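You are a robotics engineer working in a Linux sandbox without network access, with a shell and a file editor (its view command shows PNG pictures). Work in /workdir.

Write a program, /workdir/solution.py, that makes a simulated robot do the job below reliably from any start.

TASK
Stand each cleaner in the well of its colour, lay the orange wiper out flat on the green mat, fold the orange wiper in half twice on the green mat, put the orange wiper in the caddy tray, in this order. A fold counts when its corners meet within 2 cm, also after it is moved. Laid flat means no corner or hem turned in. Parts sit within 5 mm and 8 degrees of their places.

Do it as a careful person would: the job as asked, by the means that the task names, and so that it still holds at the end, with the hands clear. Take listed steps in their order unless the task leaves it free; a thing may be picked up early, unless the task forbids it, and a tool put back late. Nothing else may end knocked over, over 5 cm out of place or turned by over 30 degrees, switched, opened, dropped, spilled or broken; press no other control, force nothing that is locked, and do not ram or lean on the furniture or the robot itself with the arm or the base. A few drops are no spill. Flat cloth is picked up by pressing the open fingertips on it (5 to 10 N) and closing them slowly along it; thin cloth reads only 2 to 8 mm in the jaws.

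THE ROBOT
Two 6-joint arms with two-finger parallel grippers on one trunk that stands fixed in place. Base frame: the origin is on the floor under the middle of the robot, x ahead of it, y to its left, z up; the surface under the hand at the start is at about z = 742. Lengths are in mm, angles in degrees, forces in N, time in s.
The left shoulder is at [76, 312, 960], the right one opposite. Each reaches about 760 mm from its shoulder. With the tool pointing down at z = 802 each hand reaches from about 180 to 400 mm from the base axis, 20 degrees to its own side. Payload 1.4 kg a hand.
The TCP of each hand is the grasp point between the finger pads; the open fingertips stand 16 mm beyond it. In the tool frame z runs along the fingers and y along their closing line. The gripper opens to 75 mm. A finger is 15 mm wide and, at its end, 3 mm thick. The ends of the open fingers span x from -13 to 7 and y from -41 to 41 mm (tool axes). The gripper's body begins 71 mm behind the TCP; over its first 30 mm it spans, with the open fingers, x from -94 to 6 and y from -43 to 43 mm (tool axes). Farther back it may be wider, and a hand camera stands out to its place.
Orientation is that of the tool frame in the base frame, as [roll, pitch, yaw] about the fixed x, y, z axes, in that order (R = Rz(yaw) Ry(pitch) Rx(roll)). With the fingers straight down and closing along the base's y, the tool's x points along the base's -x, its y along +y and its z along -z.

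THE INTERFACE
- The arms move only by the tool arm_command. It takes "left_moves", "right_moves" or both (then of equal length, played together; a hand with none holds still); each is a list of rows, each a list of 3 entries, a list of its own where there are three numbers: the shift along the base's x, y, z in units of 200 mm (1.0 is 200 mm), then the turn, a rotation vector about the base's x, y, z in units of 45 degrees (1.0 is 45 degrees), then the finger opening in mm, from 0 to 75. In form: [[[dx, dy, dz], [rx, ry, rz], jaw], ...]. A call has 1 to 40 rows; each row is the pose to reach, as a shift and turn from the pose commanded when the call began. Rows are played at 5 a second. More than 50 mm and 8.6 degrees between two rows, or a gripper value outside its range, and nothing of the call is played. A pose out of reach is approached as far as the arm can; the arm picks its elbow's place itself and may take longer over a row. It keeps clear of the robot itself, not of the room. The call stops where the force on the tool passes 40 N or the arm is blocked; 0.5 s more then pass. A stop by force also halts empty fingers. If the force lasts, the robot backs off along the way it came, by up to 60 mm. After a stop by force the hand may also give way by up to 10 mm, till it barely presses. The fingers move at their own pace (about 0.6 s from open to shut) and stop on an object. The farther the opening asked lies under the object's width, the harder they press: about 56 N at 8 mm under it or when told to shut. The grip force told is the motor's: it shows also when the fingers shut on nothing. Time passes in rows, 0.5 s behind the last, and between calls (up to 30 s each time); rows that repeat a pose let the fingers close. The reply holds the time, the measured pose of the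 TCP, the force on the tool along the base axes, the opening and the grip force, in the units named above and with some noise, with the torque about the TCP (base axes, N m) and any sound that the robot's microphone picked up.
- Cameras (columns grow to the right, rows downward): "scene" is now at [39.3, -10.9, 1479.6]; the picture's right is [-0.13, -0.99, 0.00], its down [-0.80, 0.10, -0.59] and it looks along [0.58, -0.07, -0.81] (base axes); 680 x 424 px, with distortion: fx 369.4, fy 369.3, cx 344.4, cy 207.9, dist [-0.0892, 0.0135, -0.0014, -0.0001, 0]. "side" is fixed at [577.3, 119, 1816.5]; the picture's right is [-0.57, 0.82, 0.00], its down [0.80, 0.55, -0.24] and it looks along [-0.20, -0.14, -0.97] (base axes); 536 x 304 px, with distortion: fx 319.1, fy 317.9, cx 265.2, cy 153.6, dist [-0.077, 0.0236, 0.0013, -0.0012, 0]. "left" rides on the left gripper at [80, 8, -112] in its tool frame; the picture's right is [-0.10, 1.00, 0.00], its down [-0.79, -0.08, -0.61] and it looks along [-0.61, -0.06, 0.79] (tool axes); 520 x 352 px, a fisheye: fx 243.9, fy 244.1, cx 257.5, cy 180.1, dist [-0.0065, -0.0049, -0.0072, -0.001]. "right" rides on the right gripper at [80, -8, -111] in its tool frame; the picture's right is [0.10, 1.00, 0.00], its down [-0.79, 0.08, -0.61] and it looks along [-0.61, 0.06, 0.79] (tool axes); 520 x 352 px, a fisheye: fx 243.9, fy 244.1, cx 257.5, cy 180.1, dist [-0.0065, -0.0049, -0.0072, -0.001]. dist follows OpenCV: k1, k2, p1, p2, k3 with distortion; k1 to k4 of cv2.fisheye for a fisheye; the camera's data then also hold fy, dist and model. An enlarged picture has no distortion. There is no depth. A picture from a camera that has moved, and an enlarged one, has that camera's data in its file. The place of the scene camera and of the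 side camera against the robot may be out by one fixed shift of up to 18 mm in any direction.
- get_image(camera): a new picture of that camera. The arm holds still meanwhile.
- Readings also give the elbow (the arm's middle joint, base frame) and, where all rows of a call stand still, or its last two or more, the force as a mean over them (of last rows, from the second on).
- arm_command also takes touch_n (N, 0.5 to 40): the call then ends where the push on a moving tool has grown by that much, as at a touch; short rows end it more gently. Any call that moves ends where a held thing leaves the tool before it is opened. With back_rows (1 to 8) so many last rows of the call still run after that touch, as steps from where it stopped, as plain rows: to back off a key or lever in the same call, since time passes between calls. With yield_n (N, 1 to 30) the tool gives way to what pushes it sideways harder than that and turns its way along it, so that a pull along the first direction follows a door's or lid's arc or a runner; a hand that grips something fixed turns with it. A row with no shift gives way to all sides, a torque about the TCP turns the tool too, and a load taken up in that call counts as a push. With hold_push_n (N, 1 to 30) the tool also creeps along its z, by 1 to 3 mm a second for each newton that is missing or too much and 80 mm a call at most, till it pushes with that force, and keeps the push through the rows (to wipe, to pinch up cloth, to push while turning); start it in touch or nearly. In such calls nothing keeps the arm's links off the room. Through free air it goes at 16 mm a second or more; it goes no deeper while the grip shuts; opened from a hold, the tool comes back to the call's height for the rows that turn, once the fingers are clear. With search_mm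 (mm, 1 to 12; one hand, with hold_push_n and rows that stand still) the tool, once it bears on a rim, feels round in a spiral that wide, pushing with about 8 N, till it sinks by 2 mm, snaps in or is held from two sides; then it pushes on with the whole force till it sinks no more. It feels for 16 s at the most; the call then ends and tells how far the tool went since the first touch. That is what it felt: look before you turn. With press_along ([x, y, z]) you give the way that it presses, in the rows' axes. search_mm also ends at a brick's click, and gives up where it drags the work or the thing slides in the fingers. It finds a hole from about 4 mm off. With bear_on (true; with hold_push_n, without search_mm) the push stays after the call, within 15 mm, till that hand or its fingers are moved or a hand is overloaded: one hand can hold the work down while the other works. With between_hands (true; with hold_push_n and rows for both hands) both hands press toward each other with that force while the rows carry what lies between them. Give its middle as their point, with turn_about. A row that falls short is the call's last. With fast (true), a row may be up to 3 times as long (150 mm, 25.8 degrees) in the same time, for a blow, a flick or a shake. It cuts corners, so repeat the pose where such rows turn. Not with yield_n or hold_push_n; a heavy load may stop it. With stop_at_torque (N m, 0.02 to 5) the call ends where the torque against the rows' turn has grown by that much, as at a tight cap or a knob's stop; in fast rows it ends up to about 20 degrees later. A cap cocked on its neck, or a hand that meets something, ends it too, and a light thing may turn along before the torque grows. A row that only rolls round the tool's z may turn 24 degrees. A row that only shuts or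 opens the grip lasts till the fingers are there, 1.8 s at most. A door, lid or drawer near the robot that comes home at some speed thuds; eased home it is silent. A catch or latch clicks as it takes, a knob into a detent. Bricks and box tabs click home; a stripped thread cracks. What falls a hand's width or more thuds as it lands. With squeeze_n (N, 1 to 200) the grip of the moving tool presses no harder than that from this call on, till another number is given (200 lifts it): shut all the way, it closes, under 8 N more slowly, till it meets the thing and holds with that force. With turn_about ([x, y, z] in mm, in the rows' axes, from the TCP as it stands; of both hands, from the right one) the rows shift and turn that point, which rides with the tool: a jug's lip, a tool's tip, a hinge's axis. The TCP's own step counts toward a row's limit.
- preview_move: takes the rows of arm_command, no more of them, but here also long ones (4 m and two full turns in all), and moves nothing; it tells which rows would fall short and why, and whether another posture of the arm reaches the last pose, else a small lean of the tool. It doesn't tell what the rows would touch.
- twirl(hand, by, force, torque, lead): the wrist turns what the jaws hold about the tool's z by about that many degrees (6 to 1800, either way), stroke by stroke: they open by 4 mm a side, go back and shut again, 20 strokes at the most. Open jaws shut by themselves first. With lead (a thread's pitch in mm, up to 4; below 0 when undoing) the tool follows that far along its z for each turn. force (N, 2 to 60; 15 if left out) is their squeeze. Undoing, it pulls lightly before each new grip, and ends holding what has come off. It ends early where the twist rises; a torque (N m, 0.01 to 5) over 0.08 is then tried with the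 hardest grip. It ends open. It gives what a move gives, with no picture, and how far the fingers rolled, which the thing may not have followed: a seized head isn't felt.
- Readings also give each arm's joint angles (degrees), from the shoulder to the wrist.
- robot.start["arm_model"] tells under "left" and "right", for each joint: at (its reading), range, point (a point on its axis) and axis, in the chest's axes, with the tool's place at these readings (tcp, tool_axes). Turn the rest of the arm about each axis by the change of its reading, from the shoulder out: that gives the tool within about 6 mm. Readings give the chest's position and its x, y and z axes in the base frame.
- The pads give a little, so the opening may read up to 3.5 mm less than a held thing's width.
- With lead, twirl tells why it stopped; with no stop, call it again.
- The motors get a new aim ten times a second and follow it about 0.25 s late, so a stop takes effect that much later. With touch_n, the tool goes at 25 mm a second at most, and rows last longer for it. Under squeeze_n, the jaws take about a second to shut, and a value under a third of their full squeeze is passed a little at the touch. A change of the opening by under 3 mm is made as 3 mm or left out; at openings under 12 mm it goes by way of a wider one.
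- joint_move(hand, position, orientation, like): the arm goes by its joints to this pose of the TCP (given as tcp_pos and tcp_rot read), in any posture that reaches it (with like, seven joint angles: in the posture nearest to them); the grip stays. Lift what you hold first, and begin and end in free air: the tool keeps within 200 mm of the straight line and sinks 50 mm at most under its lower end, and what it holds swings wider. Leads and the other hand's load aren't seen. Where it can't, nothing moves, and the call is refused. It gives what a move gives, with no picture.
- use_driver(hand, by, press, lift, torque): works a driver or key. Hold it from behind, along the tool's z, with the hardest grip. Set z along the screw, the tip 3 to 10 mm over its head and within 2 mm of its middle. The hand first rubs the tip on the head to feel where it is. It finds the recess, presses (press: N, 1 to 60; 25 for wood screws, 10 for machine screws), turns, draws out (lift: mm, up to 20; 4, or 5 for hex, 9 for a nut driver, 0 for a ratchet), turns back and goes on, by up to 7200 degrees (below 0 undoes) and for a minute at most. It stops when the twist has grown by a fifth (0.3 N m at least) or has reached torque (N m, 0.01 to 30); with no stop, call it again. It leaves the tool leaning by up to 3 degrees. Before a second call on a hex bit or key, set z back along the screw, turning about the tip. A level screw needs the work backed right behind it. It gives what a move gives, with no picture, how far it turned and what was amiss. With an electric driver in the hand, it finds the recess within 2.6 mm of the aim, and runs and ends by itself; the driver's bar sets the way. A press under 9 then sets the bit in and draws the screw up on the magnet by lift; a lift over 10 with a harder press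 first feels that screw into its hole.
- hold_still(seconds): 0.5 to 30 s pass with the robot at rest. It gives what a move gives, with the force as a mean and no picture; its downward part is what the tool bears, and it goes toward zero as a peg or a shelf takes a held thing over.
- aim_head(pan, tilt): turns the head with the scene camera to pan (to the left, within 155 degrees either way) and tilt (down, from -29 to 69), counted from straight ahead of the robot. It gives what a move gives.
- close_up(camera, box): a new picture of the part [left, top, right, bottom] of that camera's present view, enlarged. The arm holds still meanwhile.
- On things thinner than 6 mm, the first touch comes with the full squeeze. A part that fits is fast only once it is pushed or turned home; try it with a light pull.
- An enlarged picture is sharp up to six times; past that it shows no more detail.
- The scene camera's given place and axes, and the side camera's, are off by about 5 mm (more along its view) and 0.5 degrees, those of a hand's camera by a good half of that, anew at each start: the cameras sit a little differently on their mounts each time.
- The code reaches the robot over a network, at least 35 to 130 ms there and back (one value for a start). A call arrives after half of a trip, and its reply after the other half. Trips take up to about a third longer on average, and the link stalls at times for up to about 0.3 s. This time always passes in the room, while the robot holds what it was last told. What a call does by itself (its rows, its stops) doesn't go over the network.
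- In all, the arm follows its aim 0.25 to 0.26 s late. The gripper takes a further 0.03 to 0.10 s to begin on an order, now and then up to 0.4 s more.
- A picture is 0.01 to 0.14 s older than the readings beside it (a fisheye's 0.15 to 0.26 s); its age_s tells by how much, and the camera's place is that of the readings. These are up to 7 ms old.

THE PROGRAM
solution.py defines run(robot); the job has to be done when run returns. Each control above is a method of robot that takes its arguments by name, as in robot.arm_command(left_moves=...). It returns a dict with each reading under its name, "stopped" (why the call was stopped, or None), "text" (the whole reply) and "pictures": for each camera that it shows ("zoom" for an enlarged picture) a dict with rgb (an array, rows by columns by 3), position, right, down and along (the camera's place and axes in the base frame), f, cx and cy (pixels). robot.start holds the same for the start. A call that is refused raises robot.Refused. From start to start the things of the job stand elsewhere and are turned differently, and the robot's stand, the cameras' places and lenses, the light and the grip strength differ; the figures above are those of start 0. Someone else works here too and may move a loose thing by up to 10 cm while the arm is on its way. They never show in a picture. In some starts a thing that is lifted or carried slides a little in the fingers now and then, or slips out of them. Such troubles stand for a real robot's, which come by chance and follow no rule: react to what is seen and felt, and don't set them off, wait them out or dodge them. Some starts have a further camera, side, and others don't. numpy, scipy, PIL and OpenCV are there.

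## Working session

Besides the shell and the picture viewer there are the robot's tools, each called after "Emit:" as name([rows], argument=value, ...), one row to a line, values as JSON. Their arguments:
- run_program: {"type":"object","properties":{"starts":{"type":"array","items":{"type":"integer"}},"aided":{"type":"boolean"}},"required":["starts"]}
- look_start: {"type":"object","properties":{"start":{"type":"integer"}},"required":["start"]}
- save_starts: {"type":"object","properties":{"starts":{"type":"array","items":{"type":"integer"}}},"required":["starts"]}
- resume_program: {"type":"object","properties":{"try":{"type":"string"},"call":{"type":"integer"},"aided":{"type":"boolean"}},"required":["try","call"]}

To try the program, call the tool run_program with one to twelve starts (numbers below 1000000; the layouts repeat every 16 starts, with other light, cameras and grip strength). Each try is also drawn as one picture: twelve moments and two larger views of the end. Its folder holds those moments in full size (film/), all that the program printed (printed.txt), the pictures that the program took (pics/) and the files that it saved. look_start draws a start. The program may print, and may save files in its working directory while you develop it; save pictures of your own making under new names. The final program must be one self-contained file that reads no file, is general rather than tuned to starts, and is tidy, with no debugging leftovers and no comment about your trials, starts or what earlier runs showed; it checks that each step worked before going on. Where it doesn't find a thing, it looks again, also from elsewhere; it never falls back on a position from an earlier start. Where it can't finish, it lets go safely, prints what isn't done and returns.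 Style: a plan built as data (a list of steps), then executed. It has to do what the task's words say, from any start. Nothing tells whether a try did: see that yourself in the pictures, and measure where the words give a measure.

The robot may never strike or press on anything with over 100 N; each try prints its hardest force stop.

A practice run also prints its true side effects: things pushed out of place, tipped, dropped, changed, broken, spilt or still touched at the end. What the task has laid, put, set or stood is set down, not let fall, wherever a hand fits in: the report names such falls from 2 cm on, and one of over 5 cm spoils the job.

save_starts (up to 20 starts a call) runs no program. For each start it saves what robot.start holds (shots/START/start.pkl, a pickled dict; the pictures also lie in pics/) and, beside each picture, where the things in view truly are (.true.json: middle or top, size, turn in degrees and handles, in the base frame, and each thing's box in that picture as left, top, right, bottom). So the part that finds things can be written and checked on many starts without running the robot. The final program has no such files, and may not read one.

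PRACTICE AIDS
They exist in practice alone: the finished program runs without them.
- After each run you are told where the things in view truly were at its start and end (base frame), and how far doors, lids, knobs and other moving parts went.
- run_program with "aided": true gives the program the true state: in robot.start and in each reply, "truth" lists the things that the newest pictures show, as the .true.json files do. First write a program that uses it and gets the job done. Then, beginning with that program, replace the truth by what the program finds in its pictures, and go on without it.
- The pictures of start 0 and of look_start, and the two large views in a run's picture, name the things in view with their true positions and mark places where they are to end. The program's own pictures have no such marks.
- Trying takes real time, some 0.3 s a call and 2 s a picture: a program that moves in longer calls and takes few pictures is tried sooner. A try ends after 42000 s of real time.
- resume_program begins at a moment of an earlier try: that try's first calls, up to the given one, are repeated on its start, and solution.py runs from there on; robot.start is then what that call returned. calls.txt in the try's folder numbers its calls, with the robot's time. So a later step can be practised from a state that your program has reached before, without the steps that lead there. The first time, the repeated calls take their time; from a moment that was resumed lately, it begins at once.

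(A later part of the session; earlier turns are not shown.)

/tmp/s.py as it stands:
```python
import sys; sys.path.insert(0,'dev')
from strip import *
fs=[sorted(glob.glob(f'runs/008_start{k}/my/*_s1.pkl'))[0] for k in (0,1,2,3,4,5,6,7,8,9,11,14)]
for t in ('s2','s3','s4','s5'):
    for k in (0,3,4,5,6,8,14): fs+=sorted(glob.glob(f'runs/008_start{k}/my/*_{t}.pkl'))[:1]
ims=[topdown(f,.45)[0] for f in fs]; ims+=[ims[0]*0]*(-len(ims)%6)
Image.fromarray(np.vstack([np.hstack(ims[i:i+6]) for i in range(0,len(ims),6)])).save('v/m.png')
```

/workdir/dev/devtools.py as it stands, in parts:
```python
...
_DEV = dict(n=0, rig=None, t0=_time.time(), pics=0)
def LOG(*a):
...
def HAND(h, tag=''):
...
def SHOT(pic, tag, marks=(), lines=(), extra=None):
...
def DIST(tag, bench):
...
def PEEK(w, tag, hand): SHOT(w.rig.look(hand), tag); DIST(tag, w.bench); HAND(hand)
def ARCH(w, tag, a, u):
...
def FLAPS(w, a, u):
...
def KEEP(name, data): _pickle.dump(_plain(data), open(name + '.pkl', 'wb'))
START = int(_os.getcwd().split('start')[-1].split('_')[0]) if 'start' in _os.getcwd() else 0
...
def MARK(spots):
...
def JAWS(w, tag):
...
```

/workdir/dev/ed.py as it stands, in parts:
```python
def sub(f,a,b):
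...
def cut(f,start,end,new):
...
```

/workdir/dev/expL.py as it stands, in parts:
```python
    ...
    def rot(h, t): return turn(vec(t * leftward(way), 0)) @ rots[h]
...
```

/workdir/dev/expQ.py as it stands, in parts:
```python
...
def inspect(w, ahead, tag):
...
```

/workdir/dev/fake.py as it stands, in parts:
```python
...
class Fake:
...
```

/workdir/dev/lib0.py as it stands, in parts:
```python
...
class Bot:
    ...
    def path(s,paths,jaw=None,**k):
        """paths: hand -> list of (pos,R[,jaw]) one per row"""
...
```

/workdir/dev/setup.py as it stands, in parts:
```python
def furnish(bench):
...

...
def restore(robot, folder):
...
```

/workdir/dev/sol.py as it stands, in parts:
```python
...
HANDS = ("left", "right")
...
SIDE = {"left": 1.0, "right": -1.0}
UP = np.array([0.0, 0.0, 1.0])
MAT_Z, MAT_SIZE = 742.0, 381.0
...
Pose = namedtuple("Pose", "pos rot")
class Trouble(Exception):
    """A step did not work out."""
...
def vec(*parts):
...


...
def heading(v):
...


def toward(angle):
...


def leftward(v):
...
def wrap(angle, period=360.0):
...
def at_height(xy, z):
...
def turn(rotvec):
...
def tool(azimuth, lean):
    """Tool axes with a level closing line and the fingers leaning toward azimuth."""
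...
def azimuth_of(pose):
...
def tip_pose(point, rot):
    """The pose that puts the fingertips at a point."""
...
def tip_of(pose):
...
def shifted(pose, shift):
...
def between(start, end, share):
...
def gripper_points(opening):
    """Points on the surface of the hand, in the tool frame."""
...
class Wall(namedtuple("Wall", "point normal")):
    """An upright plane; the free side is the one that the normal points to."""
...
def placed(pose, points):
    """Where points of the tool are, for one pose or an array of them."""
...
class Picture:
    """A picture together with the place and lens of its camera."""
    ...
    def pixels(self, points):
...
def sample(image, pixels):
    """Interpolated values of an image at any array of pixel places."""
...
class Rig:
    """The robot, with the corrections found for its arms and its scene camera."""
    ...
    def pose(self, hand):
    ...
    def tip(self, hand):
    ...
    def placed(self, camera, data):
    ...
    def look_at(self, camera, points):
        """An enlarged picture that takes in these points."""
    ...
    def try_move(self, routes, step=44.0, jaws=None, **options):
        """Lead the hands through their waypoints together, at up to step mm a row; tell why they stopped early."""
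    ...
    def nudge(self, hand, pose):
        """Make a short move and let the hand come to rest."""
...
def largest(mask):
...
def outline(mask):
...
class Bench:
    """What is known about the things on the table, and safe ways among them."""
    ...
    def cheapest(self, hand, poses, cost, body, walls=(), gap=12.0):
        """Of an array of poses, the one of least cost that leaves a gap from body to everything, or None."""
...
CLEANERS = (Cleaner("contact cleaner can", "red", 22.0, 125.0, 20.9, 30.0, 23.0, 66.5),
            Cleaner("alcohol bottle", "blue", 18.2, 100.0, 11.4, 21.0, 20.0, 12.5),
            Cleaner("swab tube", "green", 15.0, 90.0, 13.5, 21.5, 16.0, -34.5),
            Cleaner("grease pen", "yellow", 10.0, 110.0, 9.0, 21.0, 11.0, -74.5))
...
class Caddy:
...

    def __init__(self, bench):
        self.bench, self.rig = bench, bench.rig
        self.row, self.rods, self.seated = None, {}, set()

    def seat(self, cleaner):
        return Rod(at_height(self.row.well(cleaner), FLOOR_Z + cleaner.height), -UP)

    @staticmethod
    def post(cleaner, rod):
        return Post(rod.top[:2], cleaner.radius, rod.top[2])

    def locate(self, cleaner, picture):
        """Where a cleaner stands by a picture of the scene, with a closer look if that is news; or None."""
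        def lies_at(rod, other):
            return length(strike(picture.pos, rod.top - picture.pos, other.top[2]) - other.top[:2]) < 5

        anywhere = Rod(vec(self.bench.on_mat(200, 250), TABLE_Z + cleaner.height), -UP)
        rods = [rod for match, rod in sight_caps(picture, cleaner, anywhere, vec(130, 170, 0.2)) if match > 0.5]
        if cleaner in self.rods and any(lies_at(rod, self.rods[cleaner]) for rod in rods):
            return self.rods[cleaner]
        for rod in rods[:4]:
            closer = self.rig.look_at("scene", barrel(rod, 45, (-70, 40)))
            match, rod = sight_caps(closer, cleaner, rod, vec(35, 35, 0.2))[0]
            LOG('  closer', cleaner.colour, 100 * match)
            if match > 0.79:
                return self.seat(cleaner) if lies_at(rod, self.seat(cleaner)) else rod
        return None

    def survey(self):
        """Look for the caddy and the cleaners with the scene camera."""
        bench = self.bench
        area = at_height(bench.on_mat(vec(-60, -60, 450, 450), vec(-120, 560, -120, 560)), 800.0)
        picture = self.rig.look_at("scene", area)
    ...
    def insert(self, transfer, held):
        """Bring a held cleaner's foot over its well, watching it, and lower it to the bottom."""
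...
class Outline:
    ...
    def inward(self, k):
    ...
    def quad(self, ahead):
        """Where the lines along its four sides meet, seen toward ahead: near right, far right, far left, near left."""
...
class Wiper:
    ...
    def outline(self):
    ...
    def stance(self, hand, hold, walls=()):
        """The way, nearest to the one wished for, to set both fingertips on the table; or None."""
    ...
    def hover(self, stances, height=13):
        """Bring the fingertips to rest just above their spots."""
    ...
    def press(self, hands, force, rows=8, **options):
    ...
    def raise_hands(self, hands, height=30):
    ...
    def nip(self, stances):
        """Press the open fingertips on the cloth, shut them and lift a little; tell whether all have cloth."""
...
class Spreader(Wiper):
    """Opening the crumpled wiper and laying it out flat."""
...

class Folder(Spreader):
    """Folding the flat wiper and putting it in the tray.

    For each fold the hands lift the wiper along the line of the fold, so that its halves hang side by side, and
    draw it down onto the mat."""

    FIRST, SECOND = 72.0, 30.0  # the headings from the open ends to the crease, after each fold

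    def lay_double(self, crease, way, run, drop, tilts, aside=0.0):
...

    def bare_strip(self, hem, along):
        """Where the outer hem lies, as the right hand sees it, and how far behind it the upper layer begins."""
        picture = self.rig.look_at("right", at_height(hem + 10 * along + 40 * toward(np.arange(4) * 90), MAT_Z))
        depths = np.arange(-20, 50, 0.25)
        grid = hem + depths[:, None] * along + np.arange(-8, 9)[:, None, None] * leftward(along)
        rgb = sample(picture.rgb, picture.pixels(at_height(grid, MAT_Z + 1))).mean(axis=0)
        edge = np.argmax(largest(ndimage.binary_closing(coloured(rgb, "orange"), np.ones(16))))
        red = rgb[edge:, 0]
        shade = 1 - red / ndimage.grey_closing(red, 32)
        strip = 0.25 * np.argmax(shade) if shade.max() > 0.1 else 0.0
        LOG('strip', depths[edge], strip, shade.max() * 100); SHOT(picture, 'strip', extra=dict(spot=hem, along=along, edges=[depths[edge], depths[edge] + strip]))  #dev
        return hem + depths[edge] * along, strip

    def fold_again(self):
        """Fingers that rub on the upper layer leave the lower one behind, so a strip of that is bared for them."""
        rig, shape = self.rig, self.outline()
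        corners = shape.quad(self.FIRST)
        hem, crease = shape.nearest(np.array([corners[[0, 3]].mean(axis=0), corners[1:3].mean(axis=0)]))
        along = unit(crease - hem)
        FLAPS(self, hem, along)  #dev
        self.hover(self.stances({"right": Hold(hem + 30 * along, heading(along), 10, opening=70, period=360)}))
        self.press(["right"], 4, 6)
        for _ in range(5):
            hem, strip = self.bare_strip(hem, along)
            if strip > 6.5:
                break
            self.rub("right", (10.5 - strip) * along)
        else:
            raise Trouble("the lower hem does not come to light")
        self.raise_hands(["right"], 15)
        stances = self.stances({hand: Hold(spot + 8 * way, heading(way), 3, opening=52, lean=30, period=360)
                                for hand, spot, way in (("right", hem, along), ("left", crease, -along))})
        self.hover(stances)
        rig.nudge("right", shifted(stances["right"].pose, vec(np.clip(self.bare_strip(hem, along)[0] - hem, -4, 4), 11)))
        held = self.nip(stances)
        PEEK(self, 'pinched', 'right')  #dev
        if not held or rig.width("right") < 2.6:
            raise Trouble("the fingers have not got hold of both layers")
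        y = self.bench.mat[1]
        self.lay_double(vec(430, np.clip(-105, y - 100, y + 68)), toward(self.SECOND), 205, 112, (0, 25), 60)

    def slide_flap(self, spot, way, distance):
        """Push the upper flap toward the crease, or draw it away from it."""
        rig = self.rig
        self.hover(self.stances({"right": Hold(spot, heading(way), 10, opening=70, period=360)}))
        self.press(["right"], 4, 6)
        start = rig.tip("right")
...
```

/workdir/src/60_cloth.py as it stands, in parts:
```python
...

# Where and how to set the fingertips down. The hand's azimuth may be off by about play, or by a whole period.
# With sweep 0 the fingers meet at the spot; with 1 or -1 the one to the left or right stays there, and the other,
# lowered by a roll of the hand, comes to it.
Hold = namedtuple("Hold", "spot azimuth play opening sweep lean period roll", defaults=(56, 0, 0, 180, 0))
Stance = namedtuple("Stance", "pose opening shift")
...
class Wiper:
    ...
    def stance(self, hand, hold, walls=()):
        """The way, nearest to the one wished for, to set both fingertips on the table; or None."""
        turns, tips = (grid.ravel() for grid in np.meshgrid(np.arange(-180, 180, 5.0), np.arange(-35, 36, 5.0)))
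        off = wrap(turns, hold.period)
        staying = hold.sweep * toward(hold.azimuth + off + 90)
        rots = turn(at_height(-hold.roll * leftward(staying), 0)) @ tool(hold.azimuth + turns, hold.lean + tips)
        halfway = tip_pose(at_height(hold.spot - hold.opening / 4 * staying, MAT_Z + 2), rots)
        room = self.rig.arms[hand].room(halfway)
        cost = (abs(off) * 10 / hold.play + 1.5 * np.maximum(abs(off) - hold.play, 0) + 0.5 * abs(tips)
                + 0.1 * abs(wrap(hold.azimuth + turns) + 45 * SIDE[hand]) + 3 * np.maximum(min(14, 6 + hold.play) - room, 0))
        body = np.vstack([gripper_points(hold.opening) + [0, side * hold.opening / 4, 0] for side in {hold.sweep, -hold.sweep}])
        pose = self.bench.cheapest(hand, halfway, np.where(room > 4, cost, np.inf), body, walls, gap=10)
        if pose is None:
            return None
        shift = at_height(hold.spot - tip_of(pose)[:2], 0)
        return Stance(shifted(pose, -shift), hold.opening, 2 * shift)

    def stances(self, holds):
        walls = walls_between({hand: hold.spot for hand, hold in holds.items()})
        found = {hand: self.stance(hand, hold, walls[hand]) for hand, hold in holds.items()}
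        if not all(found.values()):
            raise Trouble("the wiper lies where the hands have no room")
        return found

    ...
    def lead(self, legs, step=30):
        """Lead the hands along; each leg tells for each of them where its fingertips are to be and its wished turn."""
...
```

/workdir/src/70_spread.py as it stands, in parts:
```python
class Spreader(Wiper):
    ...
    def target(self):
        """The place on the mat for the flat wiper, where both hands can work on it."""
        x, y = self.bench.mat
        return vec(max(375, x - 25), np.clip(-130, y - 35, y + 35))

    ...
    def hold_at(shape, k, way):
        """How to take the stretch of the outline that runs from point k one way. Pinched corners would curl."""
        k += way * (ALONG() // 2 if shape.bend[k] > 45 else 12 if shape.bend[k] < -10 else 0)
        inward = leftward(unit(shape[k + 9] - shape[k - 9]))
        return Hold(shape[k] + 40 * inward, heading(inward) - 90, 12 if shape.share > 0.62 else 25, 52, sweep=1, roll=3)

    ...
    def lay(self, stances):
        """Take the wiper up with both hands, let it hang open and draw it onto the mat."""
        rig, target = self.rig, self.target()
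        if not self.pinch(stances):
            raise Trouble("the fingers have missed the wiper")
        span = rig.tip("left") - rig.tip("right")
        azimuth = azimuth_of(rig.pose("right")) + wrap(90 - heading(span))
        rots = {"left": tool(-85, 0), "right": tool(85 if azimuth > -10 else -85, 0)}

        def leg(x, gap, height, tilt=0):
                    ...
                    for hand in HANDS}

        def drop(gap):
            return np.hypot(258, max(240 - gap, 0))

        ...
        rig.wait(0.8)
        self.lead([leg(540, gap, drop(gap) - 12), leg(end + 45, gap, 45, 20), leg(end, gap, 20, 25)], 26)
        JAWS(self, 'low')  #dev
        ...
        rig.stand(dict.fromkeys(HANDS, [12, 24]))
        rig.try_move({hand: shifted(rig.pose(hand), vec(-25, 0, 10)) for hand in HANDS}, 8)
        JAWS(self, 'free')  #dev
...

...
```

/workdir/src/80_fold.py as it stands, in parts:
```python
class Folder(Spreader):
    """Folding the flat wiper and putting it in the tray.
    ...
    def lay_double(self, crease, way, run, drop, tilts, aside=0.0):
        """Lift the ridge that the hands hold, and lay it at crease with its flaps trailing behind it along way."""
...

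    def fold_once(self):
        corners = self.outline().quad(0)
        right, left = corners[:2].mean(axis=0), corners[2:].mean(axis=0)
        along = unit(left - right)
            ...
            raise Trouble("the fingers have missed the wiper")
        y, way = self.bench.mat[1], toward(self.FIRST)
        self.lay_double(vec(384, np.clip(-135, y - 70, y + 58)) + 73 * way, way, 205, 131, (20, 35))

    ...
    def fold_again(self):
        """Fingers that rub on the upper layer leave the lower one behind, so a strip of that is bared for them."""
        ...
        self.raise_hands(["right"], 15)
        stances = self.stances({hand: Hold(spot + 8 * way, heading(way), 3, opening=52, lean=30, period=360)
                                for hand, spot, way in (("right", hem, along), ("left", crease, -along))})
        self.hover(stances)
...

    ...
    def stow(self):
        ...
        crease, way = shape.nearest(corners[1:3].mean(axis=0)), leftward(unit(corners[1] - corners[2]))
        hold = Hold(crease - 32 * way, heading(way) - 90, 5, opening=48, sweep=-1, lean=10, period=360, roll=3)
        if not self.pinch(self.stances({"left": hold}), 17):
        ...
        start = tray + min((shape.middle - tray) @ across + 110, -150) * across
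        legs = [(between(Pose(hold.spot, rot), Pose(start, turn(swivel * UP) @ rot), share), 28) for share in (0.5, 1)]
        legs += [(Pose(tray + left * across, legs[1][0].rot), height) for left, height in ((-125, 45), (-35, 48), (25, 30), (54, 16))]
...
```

```bash
cd /workdir; python - <<'E'
import sys; sys.path.insert(0,'dev')
from ed import *
f='src/60_cloth.py'
cut(f,'        halfway = tip_pose(','    def stances(self',
'''        shifts = at_height(hold.opening / 2 * staying, 0)
        poses = tip_pose(at_height(hold.spot, MAT_Z + 2), rots)
        room = np.minimum(*[self.rig.arms[hand].room(shifted(poses, shift)) for shift in (0, shifts)])
        cost = (abs(off) * 10 / hold.play + 1.5 * np.maximum(abs(off) - hold.play, 0) + 0.5 * abs(tips)
                + 0.1 * abs(wrap(hold.azimuth + turns) + 45 * SIDE[hand]) + 3 * np.maximum(min(14, 2 + hold.play) - room, 0))
        body = np.vstack([gripper_points(hold.opening) + [0, side * hold.opening / 4, 0] for side in {hold.sweep, -hold.sweep}])
        halfway = self.bench.cheapest(hand, shifted(poses, shifts / 2), np.where(room > 4, cost, np.inf), body, walls)
        if halfway is None:
            return None
        shift = at_height(tip_of(halfway)[:2] - hold.spot, 0)
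        return Stance(shifted(halfway, -shift), hold.opening, 2 * shift)

''')
cut(f,'# Where and how to set','Hold = namedtuple','''# How to set the open fingertips down to either side of a spot. The hand's azimuth may be off by about play, or by a
# whole period. With sweep 0 the fingers meet at the spot; with 1 or -1 the one to the left or right stays where it
# is, and the other, lowered by a roll of the hand, comes to it.
''')
f='src/70_spread.py'
sub(f,'shape[k] + 40 * inward','shape[k] + 14 * inward')
sub(f,'vec(max(375, x - 25), np.clip(-130, y - 35, y + 35))','vec(max(375, x - 32), np.clip(-130, y - 32, y + 32))')
cut(f,'        azimuth = azimuth_of(rig.pose("right")) + wrap','        def drop(gap)','''        azimuths = {hand: azimuth_of(rig.pose(hand)) + wrap(90 - heading(span)) for hand in HANDS}
        square = {"left": -88, "right": 88 if azimuths["right"] > -10 else -88}

        def leg(x, gap, height, tilt=0, over=0):
            """A hand that gripped askew has to be askew the other way when the wiper has turned over."""
            y = target[1] + max(100 - gap / 2, 0)
            skews = {hand: over * np.clip(wrap(azimuths[hand] - 90, 180), -30, 30) for hand in HANDS}
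            return {hand: Pose(vec(x, y + SIDE[hand] * gap / 2, MAT_Z + height),
                               turn([0, -tilt, 0]) @ tool(square[hand] - skews[hand], 0)) for hand in HANDS}

''')
sub(f,'leg(end + 45, gap, 45, 20), leg(end, gap, 20, 25)]','leg(end + 45, gap, 45, 20, 0.7), leg(end, gap, 20, 22, 0.7)]')
sub(f,'rig.try_move({hand: shifted(rig.pose(hand), vec(-25, 0, 10)) for hand in HANDS}, 8)','self.lead([leg(end - 30, gap, 24, 5, 0.7)], 8)')
f='src/80_fold.py'
sub(f,'Hold(crease - 32 * way,','Hold(crease - 8 * way,')
sub(f,'between(Pose(hold.spot, rot),','between(Pose(rig.tip("left")[:2], rot),')
E
./build.sh dev/devtools.py dev/setup.py dev/expQ.py; cd /tmp/dry; python s.py | cut -c1-70;  python k.py lay fold1 fold2 stow
```

```text
(360, -45) left [507.   34.8] az -90 lean 15 room 15 / az -90 lean 15 
(360, -95) left [507.  -15.2] az -90 lean 25 room 15 / az -90 lean 25 
(360, -145) left [507.  -18.2] az -90 lean 30 room 23 / az -90 lean 30
(360, -195) left [507.  -51.2] az -95 lean 35 room 12 / az -90 lean 35
(360, -245) left [ 507.  -101.2] az -30 lean 30 room 23 / az -80 lean 
(410, -45) left [510.   34.8] az -90 lean 20 room 22 / az -90 lean 20 
(410, -95) left [510.  -15.2] az 80 lean -25 room 14 / az -90 lean 30 
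(410, -145) left [510.  -18.2] az -50 lean 20 room 23 / az -90 lean 30
(410, -195) left [510.  -51.2] az -45 lean 25 room 26 / az -90 lean 35
(410, -245) left [ 510.  -101.2] az -45 lean 30 room 20 / az -75 lean 
(360, -95)
   lay 33 s room/clear/gap/limb/tilt [  8  14  36   4 -50]     
   fold1 31 s room/clear/gap/limb/tilt [  7  15  61  13 -35]     
   fold2 40 s room/clear/gap/limb/tilt [ 10  15  29  63 -38]     
   stow 25 s room/clear/gap/limb/tilt [ 15  12  99  99 -10]     
(410, -245)
   lay 36 s room/clear/gap/limb/tilt [ 10  13  34  36 -58]     l[ 599 -112 1018]
   fold1 32 s room/clear/gap/limb/tilt [ -2  10  57  13 -46] l[377 -76 786]    
   fold2 40 s room/clear/gap/limb/tilt [  9   4  34  25 -40]     
   stow 25 s room/clear/gap/limb/tilt [  8  17  99  99 -15]     
(360, -245)
   lay 36 s room/clear/gap/limb/tilt [ 10  13  31  40 -58]     l[ 599 -112 1019]
   fold1 32 s room/clear/gap/limb/tilt [  2  10  58  13 -46] l[374 -76 786]    
   fold2 42 s room/clear/gap/limb/tilt [ -2  10  37  48 -51] l[ 404 -125  786]    l[ 351 -146  769]
   stow 25 s room/clear/gap/limb/tilt [  8  12  99  99 -15]     
(360, -45)
   lay 33 s room/clear/gap/limb/tilt [  9  14  39  12 -42]     
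   fold1 31 s room/clear/gap/limb/tilt [  9  14  60  12 -35]     
   fold2 40 s room/clear/gap/limb/tilt [ 10  15  28  60 -38]     
   stow 25 s room/clear/gap/limb/tilt [ 15  12  99  99 -10]     
(410, -95)
   lay 37 s room/clear/gap/limb/tilt [  4  14  41  13 -50]     
   fold1 31 s room/clear/gap/limb/tilt [  7  15  61  13 -35]     
   fold2 40 s room/clear/gap/limb/tilt [ 10  15  30  63 -38]     
   stow 25 s room/clear/gap/limb/tilt [ 15  17  99  99 -10]     
```

```bash
cd /workdir; python - <<'E'
import sys; sys.path.insert(0,'dev')
from ed import *
f='src/60_cloth.py'
sub(f,'room = np.minimum(*[self.rig.arms[hand].room(shifted(poses, shift)) for shift in (0, shifts)])','room = np.min([self.rig.arms[hand].room(shifted(poses, shift)) for shift in (0, shifts, 26 * UP)], axis=0)')
E
./build.sh dev/devtools.py dev/setup.py dev/expQ.py; cd /tmp/dry; python s.py | cut -c1-60;  python k.py  fold1 fold2 | head -9
```

```text
(360, -45) left [507.   34.8] az -90 lean 20 room 24 / az -9
(360, -95) left [507.  -15.2] az -90 lean 30 room 24 / az -9
(360, -145) left [507.  -18.2] az -90 lean 30 room 23 / az -
(360, -195) left [507.  -51.2] az -95 lean 35 room 12 / az -
(360, -245) left [ 507.  -101.2] az -30 lean 30 room 23 / az
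(410, -45) left [510.   34.8] az -90 lean 20 room 22 / az -9
(410, -95) left [510.  -15.2] az 80 lean -25 room 14 / az -9
(410, -145) left [510.  -18.2] az -50 lean 20 room 23 / az -
(410, -195) left [510.  -51.2] az -45 lean 25 room 26 / az -
(410, -245) left [ 510.  -101.2] az -45 lean 30 room 20 / az
(360, -95)
   fold1 31 s room/clear/gap/limb/tilt [  7  15  61  13 -35]     
   fold2 40 s room/clear/gap/limb/tilt [ 10  15  29  63 -38]     
(410, -245)
   fold1 32 s room/clear/gap/limb/tilt [  9   9  58  10 -48]     
   fold2 40 s room/clear/gap/limb/tilt [  9   4  34  22 -40]     
(360, -245)
   fold1 32 s room/clear/gap/limb/tilt [  2  10  58  13 -46] l[374 -76 786]    
the wiper lies where the hands have no room
```

```bash
cd /tmp/dry; cat > s3.py <<'E'
exec(open('s.py').read().split('for mat in')[0])
for mat,firsts in (((360,-245),(72,80,88)),((360,-195),(72,84)),((410,-245),(72,80))):
  r=Fake(0); rig=Rig(r); bench=Bench(rig); bench.mat=vec(mat); S._DEV['rig']=rig; furnish(bench); sp=Spreader(bench)
  for first in firsts:
    print(mat,first,'rows x of crease spot; cols dy 135..75')
    for x in (360,375,390,405,420):
        out=[]
        for dy in (135,120,105,90,75):
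            spot=vec(x,mat[1]+dy); way=toward(first)
            s=sp.stance('left',Hold(spot,first-180,3,52,lean=30,period=360),[Wall(spot-72*way,way)])
            out.append(f"{wrap(azimuth_of(s.pose)-first+180):4.0f}/{np.degrees(np.arcsin(-s.pose.rot[2,0])):3.0f}" if s else '   None ')
        print(x,*out)
E
python s3.py
```

```text
(360, -245) 72 rows x of crease spot; cols dy 135..75
360   20/ 35   20/ 35   20/ 35   20/ 35    0/ 30
375   25/ 35   25/ 35   25/ 35   25/ 35    0/ 25
390  -25/ 35   35/ 40   85/ 40  -10/ 30   85/ 40
405  -15/ 35  -10/ 30  -10/ 30   85/ 40   85/ 40
420  -10/ 30   -5/ 30   85/ 40   85/ 40   85/ 40
(360, -245) 80 rows x of crease spot; cols dy 135..75
360    5/ 30    5/ 30    5/ 30    5/ 30    0/ 30
375   10/ 30   10/ 30   10/ 30   10/ 30    0/ 25
390   25/ 35   25/ 35   25/ 35   25/ 35    0/ 25
405  -25/ 35  -25/ 35   85/ 40   85/ 40   85/ 40
420  -20/ 35  -20/ 35  -10/ 30   85/ 40   85/ 40
(360, -245) 88 rows x of crease spot; cols dy 135..75
360    0/ 30    0/ 30    0/ 30    0/ 30    0/ 30
375    5/ 30    0/ 25    5/ 30    0/ 25    0/ 30
390   10/ 30   10/ 30   10/ 30   10/ 30    0/ 25
405   20/ 35   20/ 35   20/ 35   20/ 35   10/ 30
420  -25/ 35  -25/ 35   85/ 40   85/ 40   40/ 40
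(360, -195) 72 rows x of crease spot; cols dy 135..75
360   20/ 35   20/ 35   20/ 35   20/ 35    0/ 30
375   25/ 35   25/ 35   25/ 35   25/ 35    0/ 25
390  -25/ 35  -25/ 35  -25/ 35  -10/ 30    0/ 25
405  -15/ 35  -10/ 30  -10/ 30   -5/ 30    0/ 25
420  -10/ 30   -5/ 30   -5/ 30    0/ 30    0/ 30
(360, -195) 84 rows x of crease spot; cols dy 135..75
360    5/ 30    0/ 30    0/ 30    0/ 30    0/ 30
375   10/ 30   10/ 30    5/ 30    5/ 30    0/ 25
390   20/ 35   20/ 35   10/ 30   10/ 30    0/ 25
405   25/ 35   25/ 35   25/ 35   25/ 35   25/ 35
420  -25/ 35  -25/ 35  -25/ 35  -25/ 35  -10/ 30
(410, -245) 72 rows x of crease spot; cols dy 135..75
360    0/ 30    0/ 30    0/ 30    0/ 30    0/ 30
375    0/ 30    0/ 30    0/ 30    0/ 30    0/ 30
390   10/ 30    5/ 30    5/ 30    0/ 25    0/ 30
405   20/ 35   10/ 30   10/ 30   10/ 30    5/ 30
420   25/ 35   25/ 35   25/ 35   25/ 35   25/ 35
(410, -245) 80 rows x of crease spot; cols dy 135..75
360    0/ 30    0/ 30    0/ 30    0/ 30    0/ 30
375    0/ 30    0/ 30    0/ 30    0/ 30    0/ 30
390    0/ 30    0/ 30    0/ 30    0/ 30    0/ 30
405    5/ 30    0/ 25    5/ 30    0/ 25    0/ 30
420   10/ 30   10/ 30   10/ 30   10/ 30    5/ 30
```

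```bash
cd /workdir; cat dev/cfg.py dev/last.sh; python - <<'E'
import sys; sys.path.insert(0,'dev')
from ed import *
f='src/80_fold.py'
sub(f,'''    def fold_once(self):
        corners = self.outline().quad(0)
''','''    @staticmethod
    def hold_within(edge, inward):
        return Hold(edge + 8 * inward, heading(inward), 3, opening=52, lean=30, period=360)

    def first_crease(self):
        """The place on the mat for the first crease, where the left hand can best get at it beside the caddy."""
        def skew(place):
            stance = self.stance("left", self.hold_within(place, -toward(self.FIRST)))
            return abs(wrap(azimuth_of(stance.pose) - self.FIRST - 180)) if stance else 90

        y = self.bench.mat[1]
        places = np.array(list(itertools.product((407, 415, 423), np.clip((-66, -90, -112), y, y + 134))))
        return min(places, key=lambda place: sum(map(skew, place + 9 * toward(vec(45, 135, 225, 315)))))

    def fold_once(self):
        crease = self.first_crease()
        corners = self.outline().quad(0)
''')
sub(f,'''        y, way = self.bench.mat[1], toward(self.FIRST)
        self.lay_double(vec(384, np.clip(-135, y - 70, y + 58)) + 73 * way, way, 205, 131, (20, 35))''','''        self.lay_double(crease, toward(self.FIRST), 205, 131, (20, 35))''')
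sub(f,'''        stances = self.stances({hand: Hold(spot + 8 * way, heading(way), 3, opening=52, lean=30, period=360)
                                for hand, spot, way in (("right", hem, along), ("left", crease, -along))})''','''        stances = self.stances({"right": self.hold_within(hem, along), "left": self.hold_within(crease, -along)})''')
E
cat > dev/expR.py <<'E'

def run2(robot):
    rig, bench, _ = restore(robot, '/workdir/runs/042_start%d' % START); w = Folder(bench)
    for c in CLEANERS: bench.things.pop('seat ' + c.name)
    if SKEW:
        plain = Folder.hold_within
        Folder.hold_within = staticmethod(lambda edge, inward: plain(edge, inward) if inward[1] > 0 else plain(edge + 2 * inward, inward)._replace(azimuth=heading(inward) + SKEW))
    w.fold_again(); inspect(w, w.SECOND, 'quarter')
E
echo "SKEW = 15" > dev/cfg.py
./build.sh dev/devtools.py dev/setup.py dev/expQ.py; cd /tmp/dry; cat > s4.py <<'E'
exec(open('s.py').read().split('for mat in')[0])
for mat in [(x,y) for x in (360,410) for y in (-45,-95,-145,-195,-245)]:
    r=Fake(0); rig=Rig(r); bench=Bench(rig); bench.mat=vec(mat); S._DEV['rig']=rig; furnish(bench); sp=Folder(bench); t=time.time(); c=sp.first_crease()
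    s=sp.stance('left',sp.hold_within(c,-toward(72))); print(mat,c,round(azimuth_of(s.pose)+108),round(time.time()-t,1))
E
python s4.py; cd /workdir;  ./build.sh dev/devtools.py dev/setup.py dev/expQ.py dev/expR.py dev/cfg.py
```

```text
def run2(robot):
    rig, bench, w = restore(robot, '/workdir/runs/042_start%d' % START); w = Folder(bench)
    strip_fold(w)
#!/bin/bash
cd /workdir; R=$(ls -d runs/* | tail -1); echo $R; cut -c1-170 $R/dev.log | grep -v " up \|half corners\|quarter corners\|flat corners"; rm -f v/m.png; python mont.py v/m.png ${1:-4} ${2:-0.6} $R/my/*.jpg
(360, -45) [407. -45.] 0 0.4
(360, -95) [407. -66.] 0 0.4
(360, -145) [407. -66.] 0 0.4
(360, -195) [407. -90.] 0 0.6
(360, -245) [ 423. -112.] -5 0.8
(410, -45) [407. -45.] 0 0.4
(410, -95) [407. -66.] 0 0.4
(410, -145) [407. -66.] 0 0.4
(410, -195) [407. -66.] 0 0.5
(410, -245) [ 407. -111.] 10 0.8
```

Emit:
resume_program(try="042_start12", call=287, aided=true)

```text
start 12: the program ran to its end; ended at 603 s after 24 calls; force stops 0; side effects: wiper is still touched; picture: runs/046_start12/film.png
truly, at the start (base frame, mm): contact cleaner can middle [498.0, 244.0, 802.0], turned 94.0 degrees; alcohol bottle middle [670.0, 160.0, 790.0], turned -174.0 degrees; swab tube middle [612.0, 35.0, 785.0], turned -156.0 degrees; grease pen middle [600.0, 335.0, 795.0], turned -63.0 degrees; orange wiper middle [363.0, -74.0, 764.0], its own corners [[449.0, -60.0, 753.0], [394.0, -117.0, 743.0], [321.0, -111.0, 773.0], [349.0, 18.0, 743.0]], 22% lying open; green mat top [360.0, -45.0, 742.0], turned 90.0 degrees; caddy tray top [294.0, 280.0, 744.0], turned 90.0 degrees; cleaning caddy middle [325.0, 280.0, 759.0], turned -90.0 degrees; black lead middle [294.0, 481.0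, 743.0]; black plug middle [422.0, 457.0, 746.0], turned -90.0 degrees; black plug middle [422.0, 505.0, 746.0], turned -90.0 degrees; blue plug middle [422.0, 559.0, 746.0], turned -90.0 degrees; blue lead middle [294.0, 583.0, 743.0]; blue plug middle [422.0, 607.0, 746.0], turned -90.0 degrees
truly, at the end (base frame, mm): contact cleaner can middle [423.0, 349.0, 807.0], turned 153.0 degrees; alcohol bottle middle [423.0, 295.0, 795.0], turned 107.0 degrees; swab tube middle [424.0, 247.0, 790.0], turned 154.0 degrees; grease pen middle [424.0, 208.0, 800.0], turned -73.0 degrees; orange wiper middle [386.0, -110.0, 751.0], its own corners [[246.0, -135.0, 752.0], [478.0, -213.0, 745.0], [488.0, -221.0, 744.0], [244.0, -140.0, 743.0]], 45% lying open; green mat top [360.0, -45.0, 742.0], turned 90.0 degrees; caddy tray top [294.0, 280.0, 744.0], turned 90.0 degrees; cleaning caddy middle [325.0, 280.0, 759.0], turned -90.0 degrees; blue work t-shirt middle [374.0, -566.0, 786.0], its own corners (two of the hem, then the upper outer ends) [[472.0, -609.0, 742.0], [440.0, -590.0, 741.0], [470.0, -526.0, 770.0], [470.0, -541.0, 744.0]], the middle of its top edge [315.0, -545.0, 819.0], 12% lying open
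```

```bash
cd /workdir; dev/last.sh 3 0.6
```

```text
runs/046_start12
[1 t574] == look 0.490 C [[226, -120, 751], [504, -218, 745], [508, -220, 743], [230, -126, 743]] d [294, 4, 293, 10, 299, 289] top 753.0 open 0.51
[1 t574] flaps [ 150.8 -143.9 -148.4  145.1]
[5 t581] strip 3.0 0.0 24.3
[7 t582] strip 0.8 0.0 29.5
[9 t584] strip 1.0 0.0 25.5
[11 t585] strip 1.2 18.5 12.0
[16 t594] strip 10.8 0.0 71.8
[18 t597] down [ 370.6 -161.   744. ] right tip [ 374.7 -157.   751.5] az 71.9 lean 30.1 F [-2.5, -2.0, 12.4] w 51.5 0.1
[18 t597] down [408.3 -46.6 744. ] left tip [407.8 -48.5 746.6] az -93.3 lean 40.3 F [-2.3, 5.6, 10.2] w 52.0 0.1
[19 t602] shut right tip [ 375.8 -153.1  752. ] az 72.1 lean 31.1 F [-2.0, -0.7, 7.0] w 2.5 52.8
[19 t602] shut left tip [408.5 -54.6 746.3] az -93.6 lean 42.0 F [-2.4, 3.6, 10.2] w 2.0 52.6
[20 t603] NIP [2.5, 2.0]
[21 t603] pinched C [[251, -130, 752], [483, -208, 745], [493, -216, 744], [249, -135, 743]] d [244, 12, 257, 10, 256, 245] top 782.0 open 0.45
[21 t603]  right tip [ 376.  -153.6  778.8] az 72.3 lean 30.8 F [1.7, 0.7, -2.5] w 2.5 53.1
[21 t603] TROUBLE the fingers have not got hold of both layers
[21 t603] end left tip [407.7 -49.1 766.5] az -93.3 lean 40.7 F [-1.4, 0.4, -0.4] w 2.0 53.3
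[21 t603] end right tip [ 376.  -153.6  778.8] az 72.3 lean 30.8 F [1.7, 0.7, -2.5] w 2.5 53.1
```

View /workdir/v/m.png

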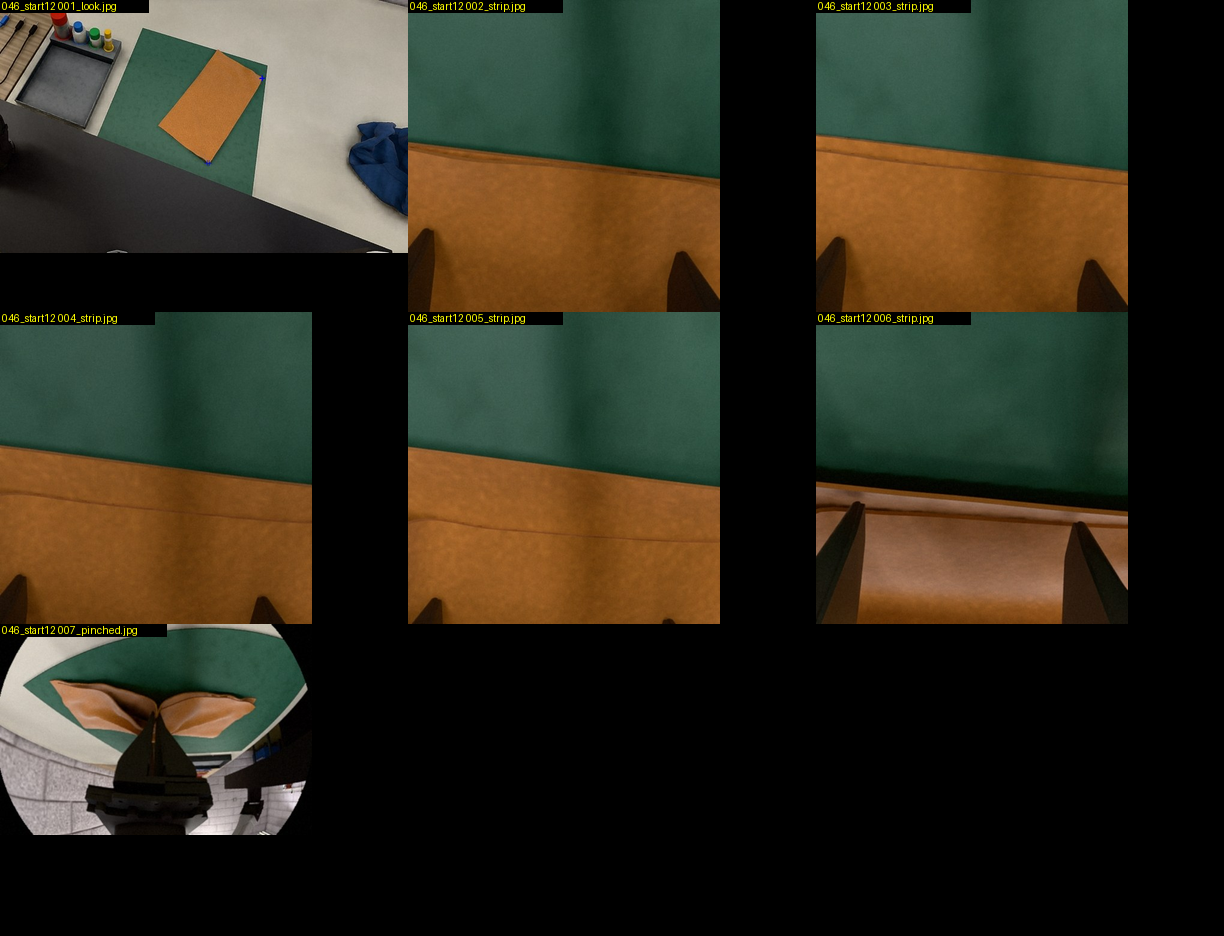

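```bash
cd /workdir; cat dev/prof.py | cut -c1-220; python - <<'E'
import sys; sys.path.insert(0,'dev')
from ed import *
f='src/80_fold.py'
cut(f,'    def bare_strip(','    def fold_again','''    def bare_strip(self, hem, along):
        """Where the outer hem lies, as the right hand sees it while it presses, and how wide a strip of it is bare."""
        picture = self.rig.look_at("right", at_height(hem + 10 * along + 40 * toward(np.arange(4) * 90), MAT_Z))
        height = placed(self.rig.pose("right"), gripper_points(0))[:, 2].min()
        edge, strip = sight_hems(picture, vec(hem, height), along)
        LOG('strip', edge, strip, height); SHOT(picture, 'strip', extra=dict(spot=vec(hem, height), along=along, edges=[edge, edge + strip]), marks=[vec(hem + d * along, height) for d in (edge, edge + strip)])  #dev
        return hem + edge * along, strip

''')
sub(f,'class Folder(Spreader):','''def sight_hems(picture, spot, along):
    """How far along from a spot the wiper begins, and how much farther the dark edge of an upper layer runs."""
    depths, found = np.arange(-20, 45, 0.25), []
    for aside in np.arange(-16, 17, 4):
        grid = spot + at_height(depths[:, None] * along + (aside + np.linspace(-2, 2, 9))[:, None, None] * leftward(along), 0)
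        red, green, _ = sample(picture.rgb, picture.pixels(grid)).mean(axis=0).T
        edge = min(np.argmax(largest(red > 1.15 * green)), len(depths) - 9)
        shade = (1 - green[edge + 4:] / np.maximum(ndimage.grey_closing(green[edge + 4:], 16, mode="nearest"), 1))
        found.append((depths[edge], 1 + 0.25 * np.argmax(shade) if shade.max() > 0.1 else 0))
    return np.median(found, axis=0)


class Folder(Spreader):''')
cut(f,'        self.hover(stances)\n        rig.nudge("right"','        y = self.bench.mat[1]\n        self.lay_double(vec(430','''        self.hover(stances)
        for _ in range(3):
            self.press(["right"], 4, 6)
            miss = (self.bare_strip(hem, along)[0] - rig.tip("right")[:2]) @ along + 8.5
            LOG('miss', miss)  #dev
            if abs(miss) < 2:
                break
            self.raise_hands(["right"], 9)
            rig.nudge("right", shifted(rig.pose("right"), vec(np.clip(miss, -6, 6) * along, 0)))
        held = self.nip(stances)
        PEEK(self, 'pinched', 'right')  #dev
        if not held:
            raise Trouble("the fingers have missed the wiper")
''')
E
./build.sh dev/devtools.py dev/setup.py dev/expQ.py dev/expR.py dev/cfg.py
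cat > dev/L.py <<'E'
import sys,glob,pickle,os; sys.path[:0]=['/workdir/dev']
from sol import *
import sol
np.set_printoptions(precision=1,suppress=True,linewidth=200)
for n in 'LOG MARK SHOT DIST HAND PEEK ARCH FLAPS JAWS KEEP'.split(): setattr(sol,n,lambda *a,**k:0)
def load(f):
    d=pickle.load(open(f,'rb')); p=Picture.__new__(Picture); p.__dict__.update(d['pic']); p.rgb=cv2.imdecode(d['png'],1); return p,d
E
python - <<'E'
import sys; sys.path.insert(0,'/workdir/dev')
from L import *
for f in sorted(glob.glob('/workdir/runs/046*/my/*strip.pkl')):
    p,d=load(f); e=d['extra']; z=placed(Pose(*d['poses']['right']),gripper_points(0))[:,2].min(); print(round(z,1),sight_hems(p,vec(e['spot'],min(z,746)),e['along']))
E
```

```text
import sys; sys.path.insert(0,'/workdir/dev')
from strip import *
tiles=[]
for f in [f for g in sys.argv[2:] for f in sorted(glob.glob(g))]:
    p,d=loadshot(f); e=d['extra']; hem=e['spot']; u=e.get('along',toward(72))
    D=np.arange(-15,35,.2); S=np.arange(-20,20,.25); G=hem+D[:,None,None]*u+S[None,:,None]*leftward(u)
    im=sample(p.rgb,p.pixels(at_height(G,744.))); r=im[:,40:120,0].mean(1); pl=np.full((len(D),150,3),255,'u1')
    cv2.polylines(pl,[np.int32(np.c_[r/r.max()*145,np.arange(len(D))])],False,(0,0,0))
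    for k in range(0,len(D),25): pl[k,:8]=0
    for m in e.get('edges',[]): pl[int(np.clip((m+15)/.2,0,len(D)-1)),:40]=(255,0,0)
    t=np.hstack([np.uint8(np.clip(im*1.3,0,255)),pl]); cv2.putText(t,f.split('/')[1].split('start')[1]+' '+f.split('/')[-1][:-4],(2,11),0,.4,(255,255,255)); tiles.append(t)
grid([tiles],int(sys.argv[1]))
748.7 [1.8 1. ]
749.0 [-0.2  4.2]
749.2 [ 0.2 11.8]
748.9 [ 0.5 18.2]
752.1 [ 5.2 10.5]
```

Emit:
resume_program(try="042_start12", call=287, aided=true)

```text
start 12: the program ran to its end; ended at 614 s after 29 calls; force stops 0; side effects: wiper is still touched; picture: runs/047_start12/film.png
truly, at the start (base frame, mm): contact cleaner can middle [498.0, 244.0, 802.0], turned 94.0 degrees; alcohol bottle middle [670.0, 160.0, 790.0], turned -174.0 degrees; swab tube middle [612.0, 35.0, 785.0], turned -156.0 degrees; grease pen middle [600.0, 335.0, 795.0], turned -63.0 degrees; orange wiper middle [363.0, -74.0, 764.0], its own corners [[449.0, -60.0, 753.0], [394.0, -117.0, 743.0], [321.0, -111.0, 773.0], [349.0, 18.0, 743.0]], 22% lying open; green mat top [360.0, -45.0, 742.0], turned 90.0 degrees; caddy tray top [294.0, 280.0, 744.0], turned 90.0 degrees; cleaning caddy middle [325.0, 280.0, 759.0], turned -90.0 degrees; black lead middle [294.0, 481.0, 743.0]; black plug middle [422.0, 457.0, 746.0], turned -90.0 degrees; black plug middle [422.0, 505.0, 746.0], turned -90.0 degrees; blue plug middle [422.0, 559.0, 746.0], turned -90.0 degrees; blue lead middle [294.0, 583.0, 743.0]; blue plug middle [422.0, 607.0, 746.0], turned -90.0 degrees
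truly, at the end (base frame, mm): contact cleaner can middle [423.0, 349.0, 807.0], turned 153.0 degrees; alcohol bottle middle [423.0, 295.0, 795.0], turned 107.0 degrees; swab tube middle [424.0, 247.0, 790.0], turned 154.0 degrees; grease pen middle [424.0, 208.0, 800.0], turned -73.0 degrees; orange wiper middle [386.0, -107.0, 747.0], its own corners [[235.0, -117.0, 748.0], [498.0, -212.0, 745.0], [502.0, -216.0, 743.0], [230.0, -128.0, 743.0]], 47% lying open; green mat top [360.0, -45.0, 742.0], turned 90.0 degrees; caddy tray top [294.0, 280.0, 744.0], turned 90.0 degrees; cleaning caddy middle [325.0, 280.0, 759.0], turned -90.0 degrees; blue work t-shirt middle [374.0, -566.0, 786.0], its own corners (two of the hem, then the upper outer ends) [[472.0, -609.0, 742.0], [440.0, -590.0, 741.0], [470.0, -526.0, 770.0], [470.0, -541.0, 744.0]], the middle of its top edge [315.0, -545.0, 819.0], 12% lying open
```

```bash
cd /workdir; dev/last.sh 4 0.55
```

```text
runs/047_start12
[1 t574] == look 0.490 C [[226, -120, 751], [504, -218, 745], [508, -220, 743], [230, -126, 743]] d [294, 4, 293, 10, 299, 289] top 753.0 open 0.51
[1 t574] flaps [ 150.8 -143.9 -148.4  145.1]
[5 t581] strip 0.5 1.0 748.6
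[7 t582] strip 1.2 2.5 749.2
[9 t584] strip 0.2 7.0 748.9
[18 t597] strip -5.5 1.2 747.3
[18 t597] miss -4.4
[22 t601] strip -5.2 9.0 747.3
[22 t601] miss 0.7
[23 t603] down [ 369.4 -164.8  744. ] right tip [ 367.4 -169.3  751.3] az 71.7 lean 29.8 F [-3.3, -1.8, 12.3] w 51.5 0.1
[23 t603] down [408.3 -46.6 744. ] left tip [407.2 -48.2 746.4] az -93.0 lean 40.7 F [-0.7, 3.2, 10.2] w 52.0 0.1
[24 t613] shut right tip [ 378.7 -167.7  751.2] az 71.5 lean 30.9 F [-0.1, -2.3, 11.9] w 0.0 32.9
[24 t613] shut left tip [408.1 -55.2 746.5] az -93.4 lean 42.5 F [-1.3, 3.4, 9.9] w 2.0 42.6
[25 t614] NIP [0.0, 2.0]
[26 t614] pinched C [[240, -112, 748], [503, -207, 745], [507, -211, 743], [235, -123, 743]] d [279, 6, 285, 13, 284, 280] top 771.0 open 0.47
[26 t614]  right tip [ 368.4 -170.1  775.5] az 71.6 lean 29.7 F [0.0, -0.8, -2.2] w 0.0 31.8
[26 t614] TROUBLE the fingers have missed the wiper
[26 t614] end left tip [406.6 -48.6 764.4] az -93.0 lean 40.5 F [-1.1, 0.5, -1.4] w 2.0 42.5
[26 t614] end right tip [ 368.4 -170.1  775.5] az 71.6 lean 29.7 F [0.0, -0.8, -2.2] w 0.0 31.8
```

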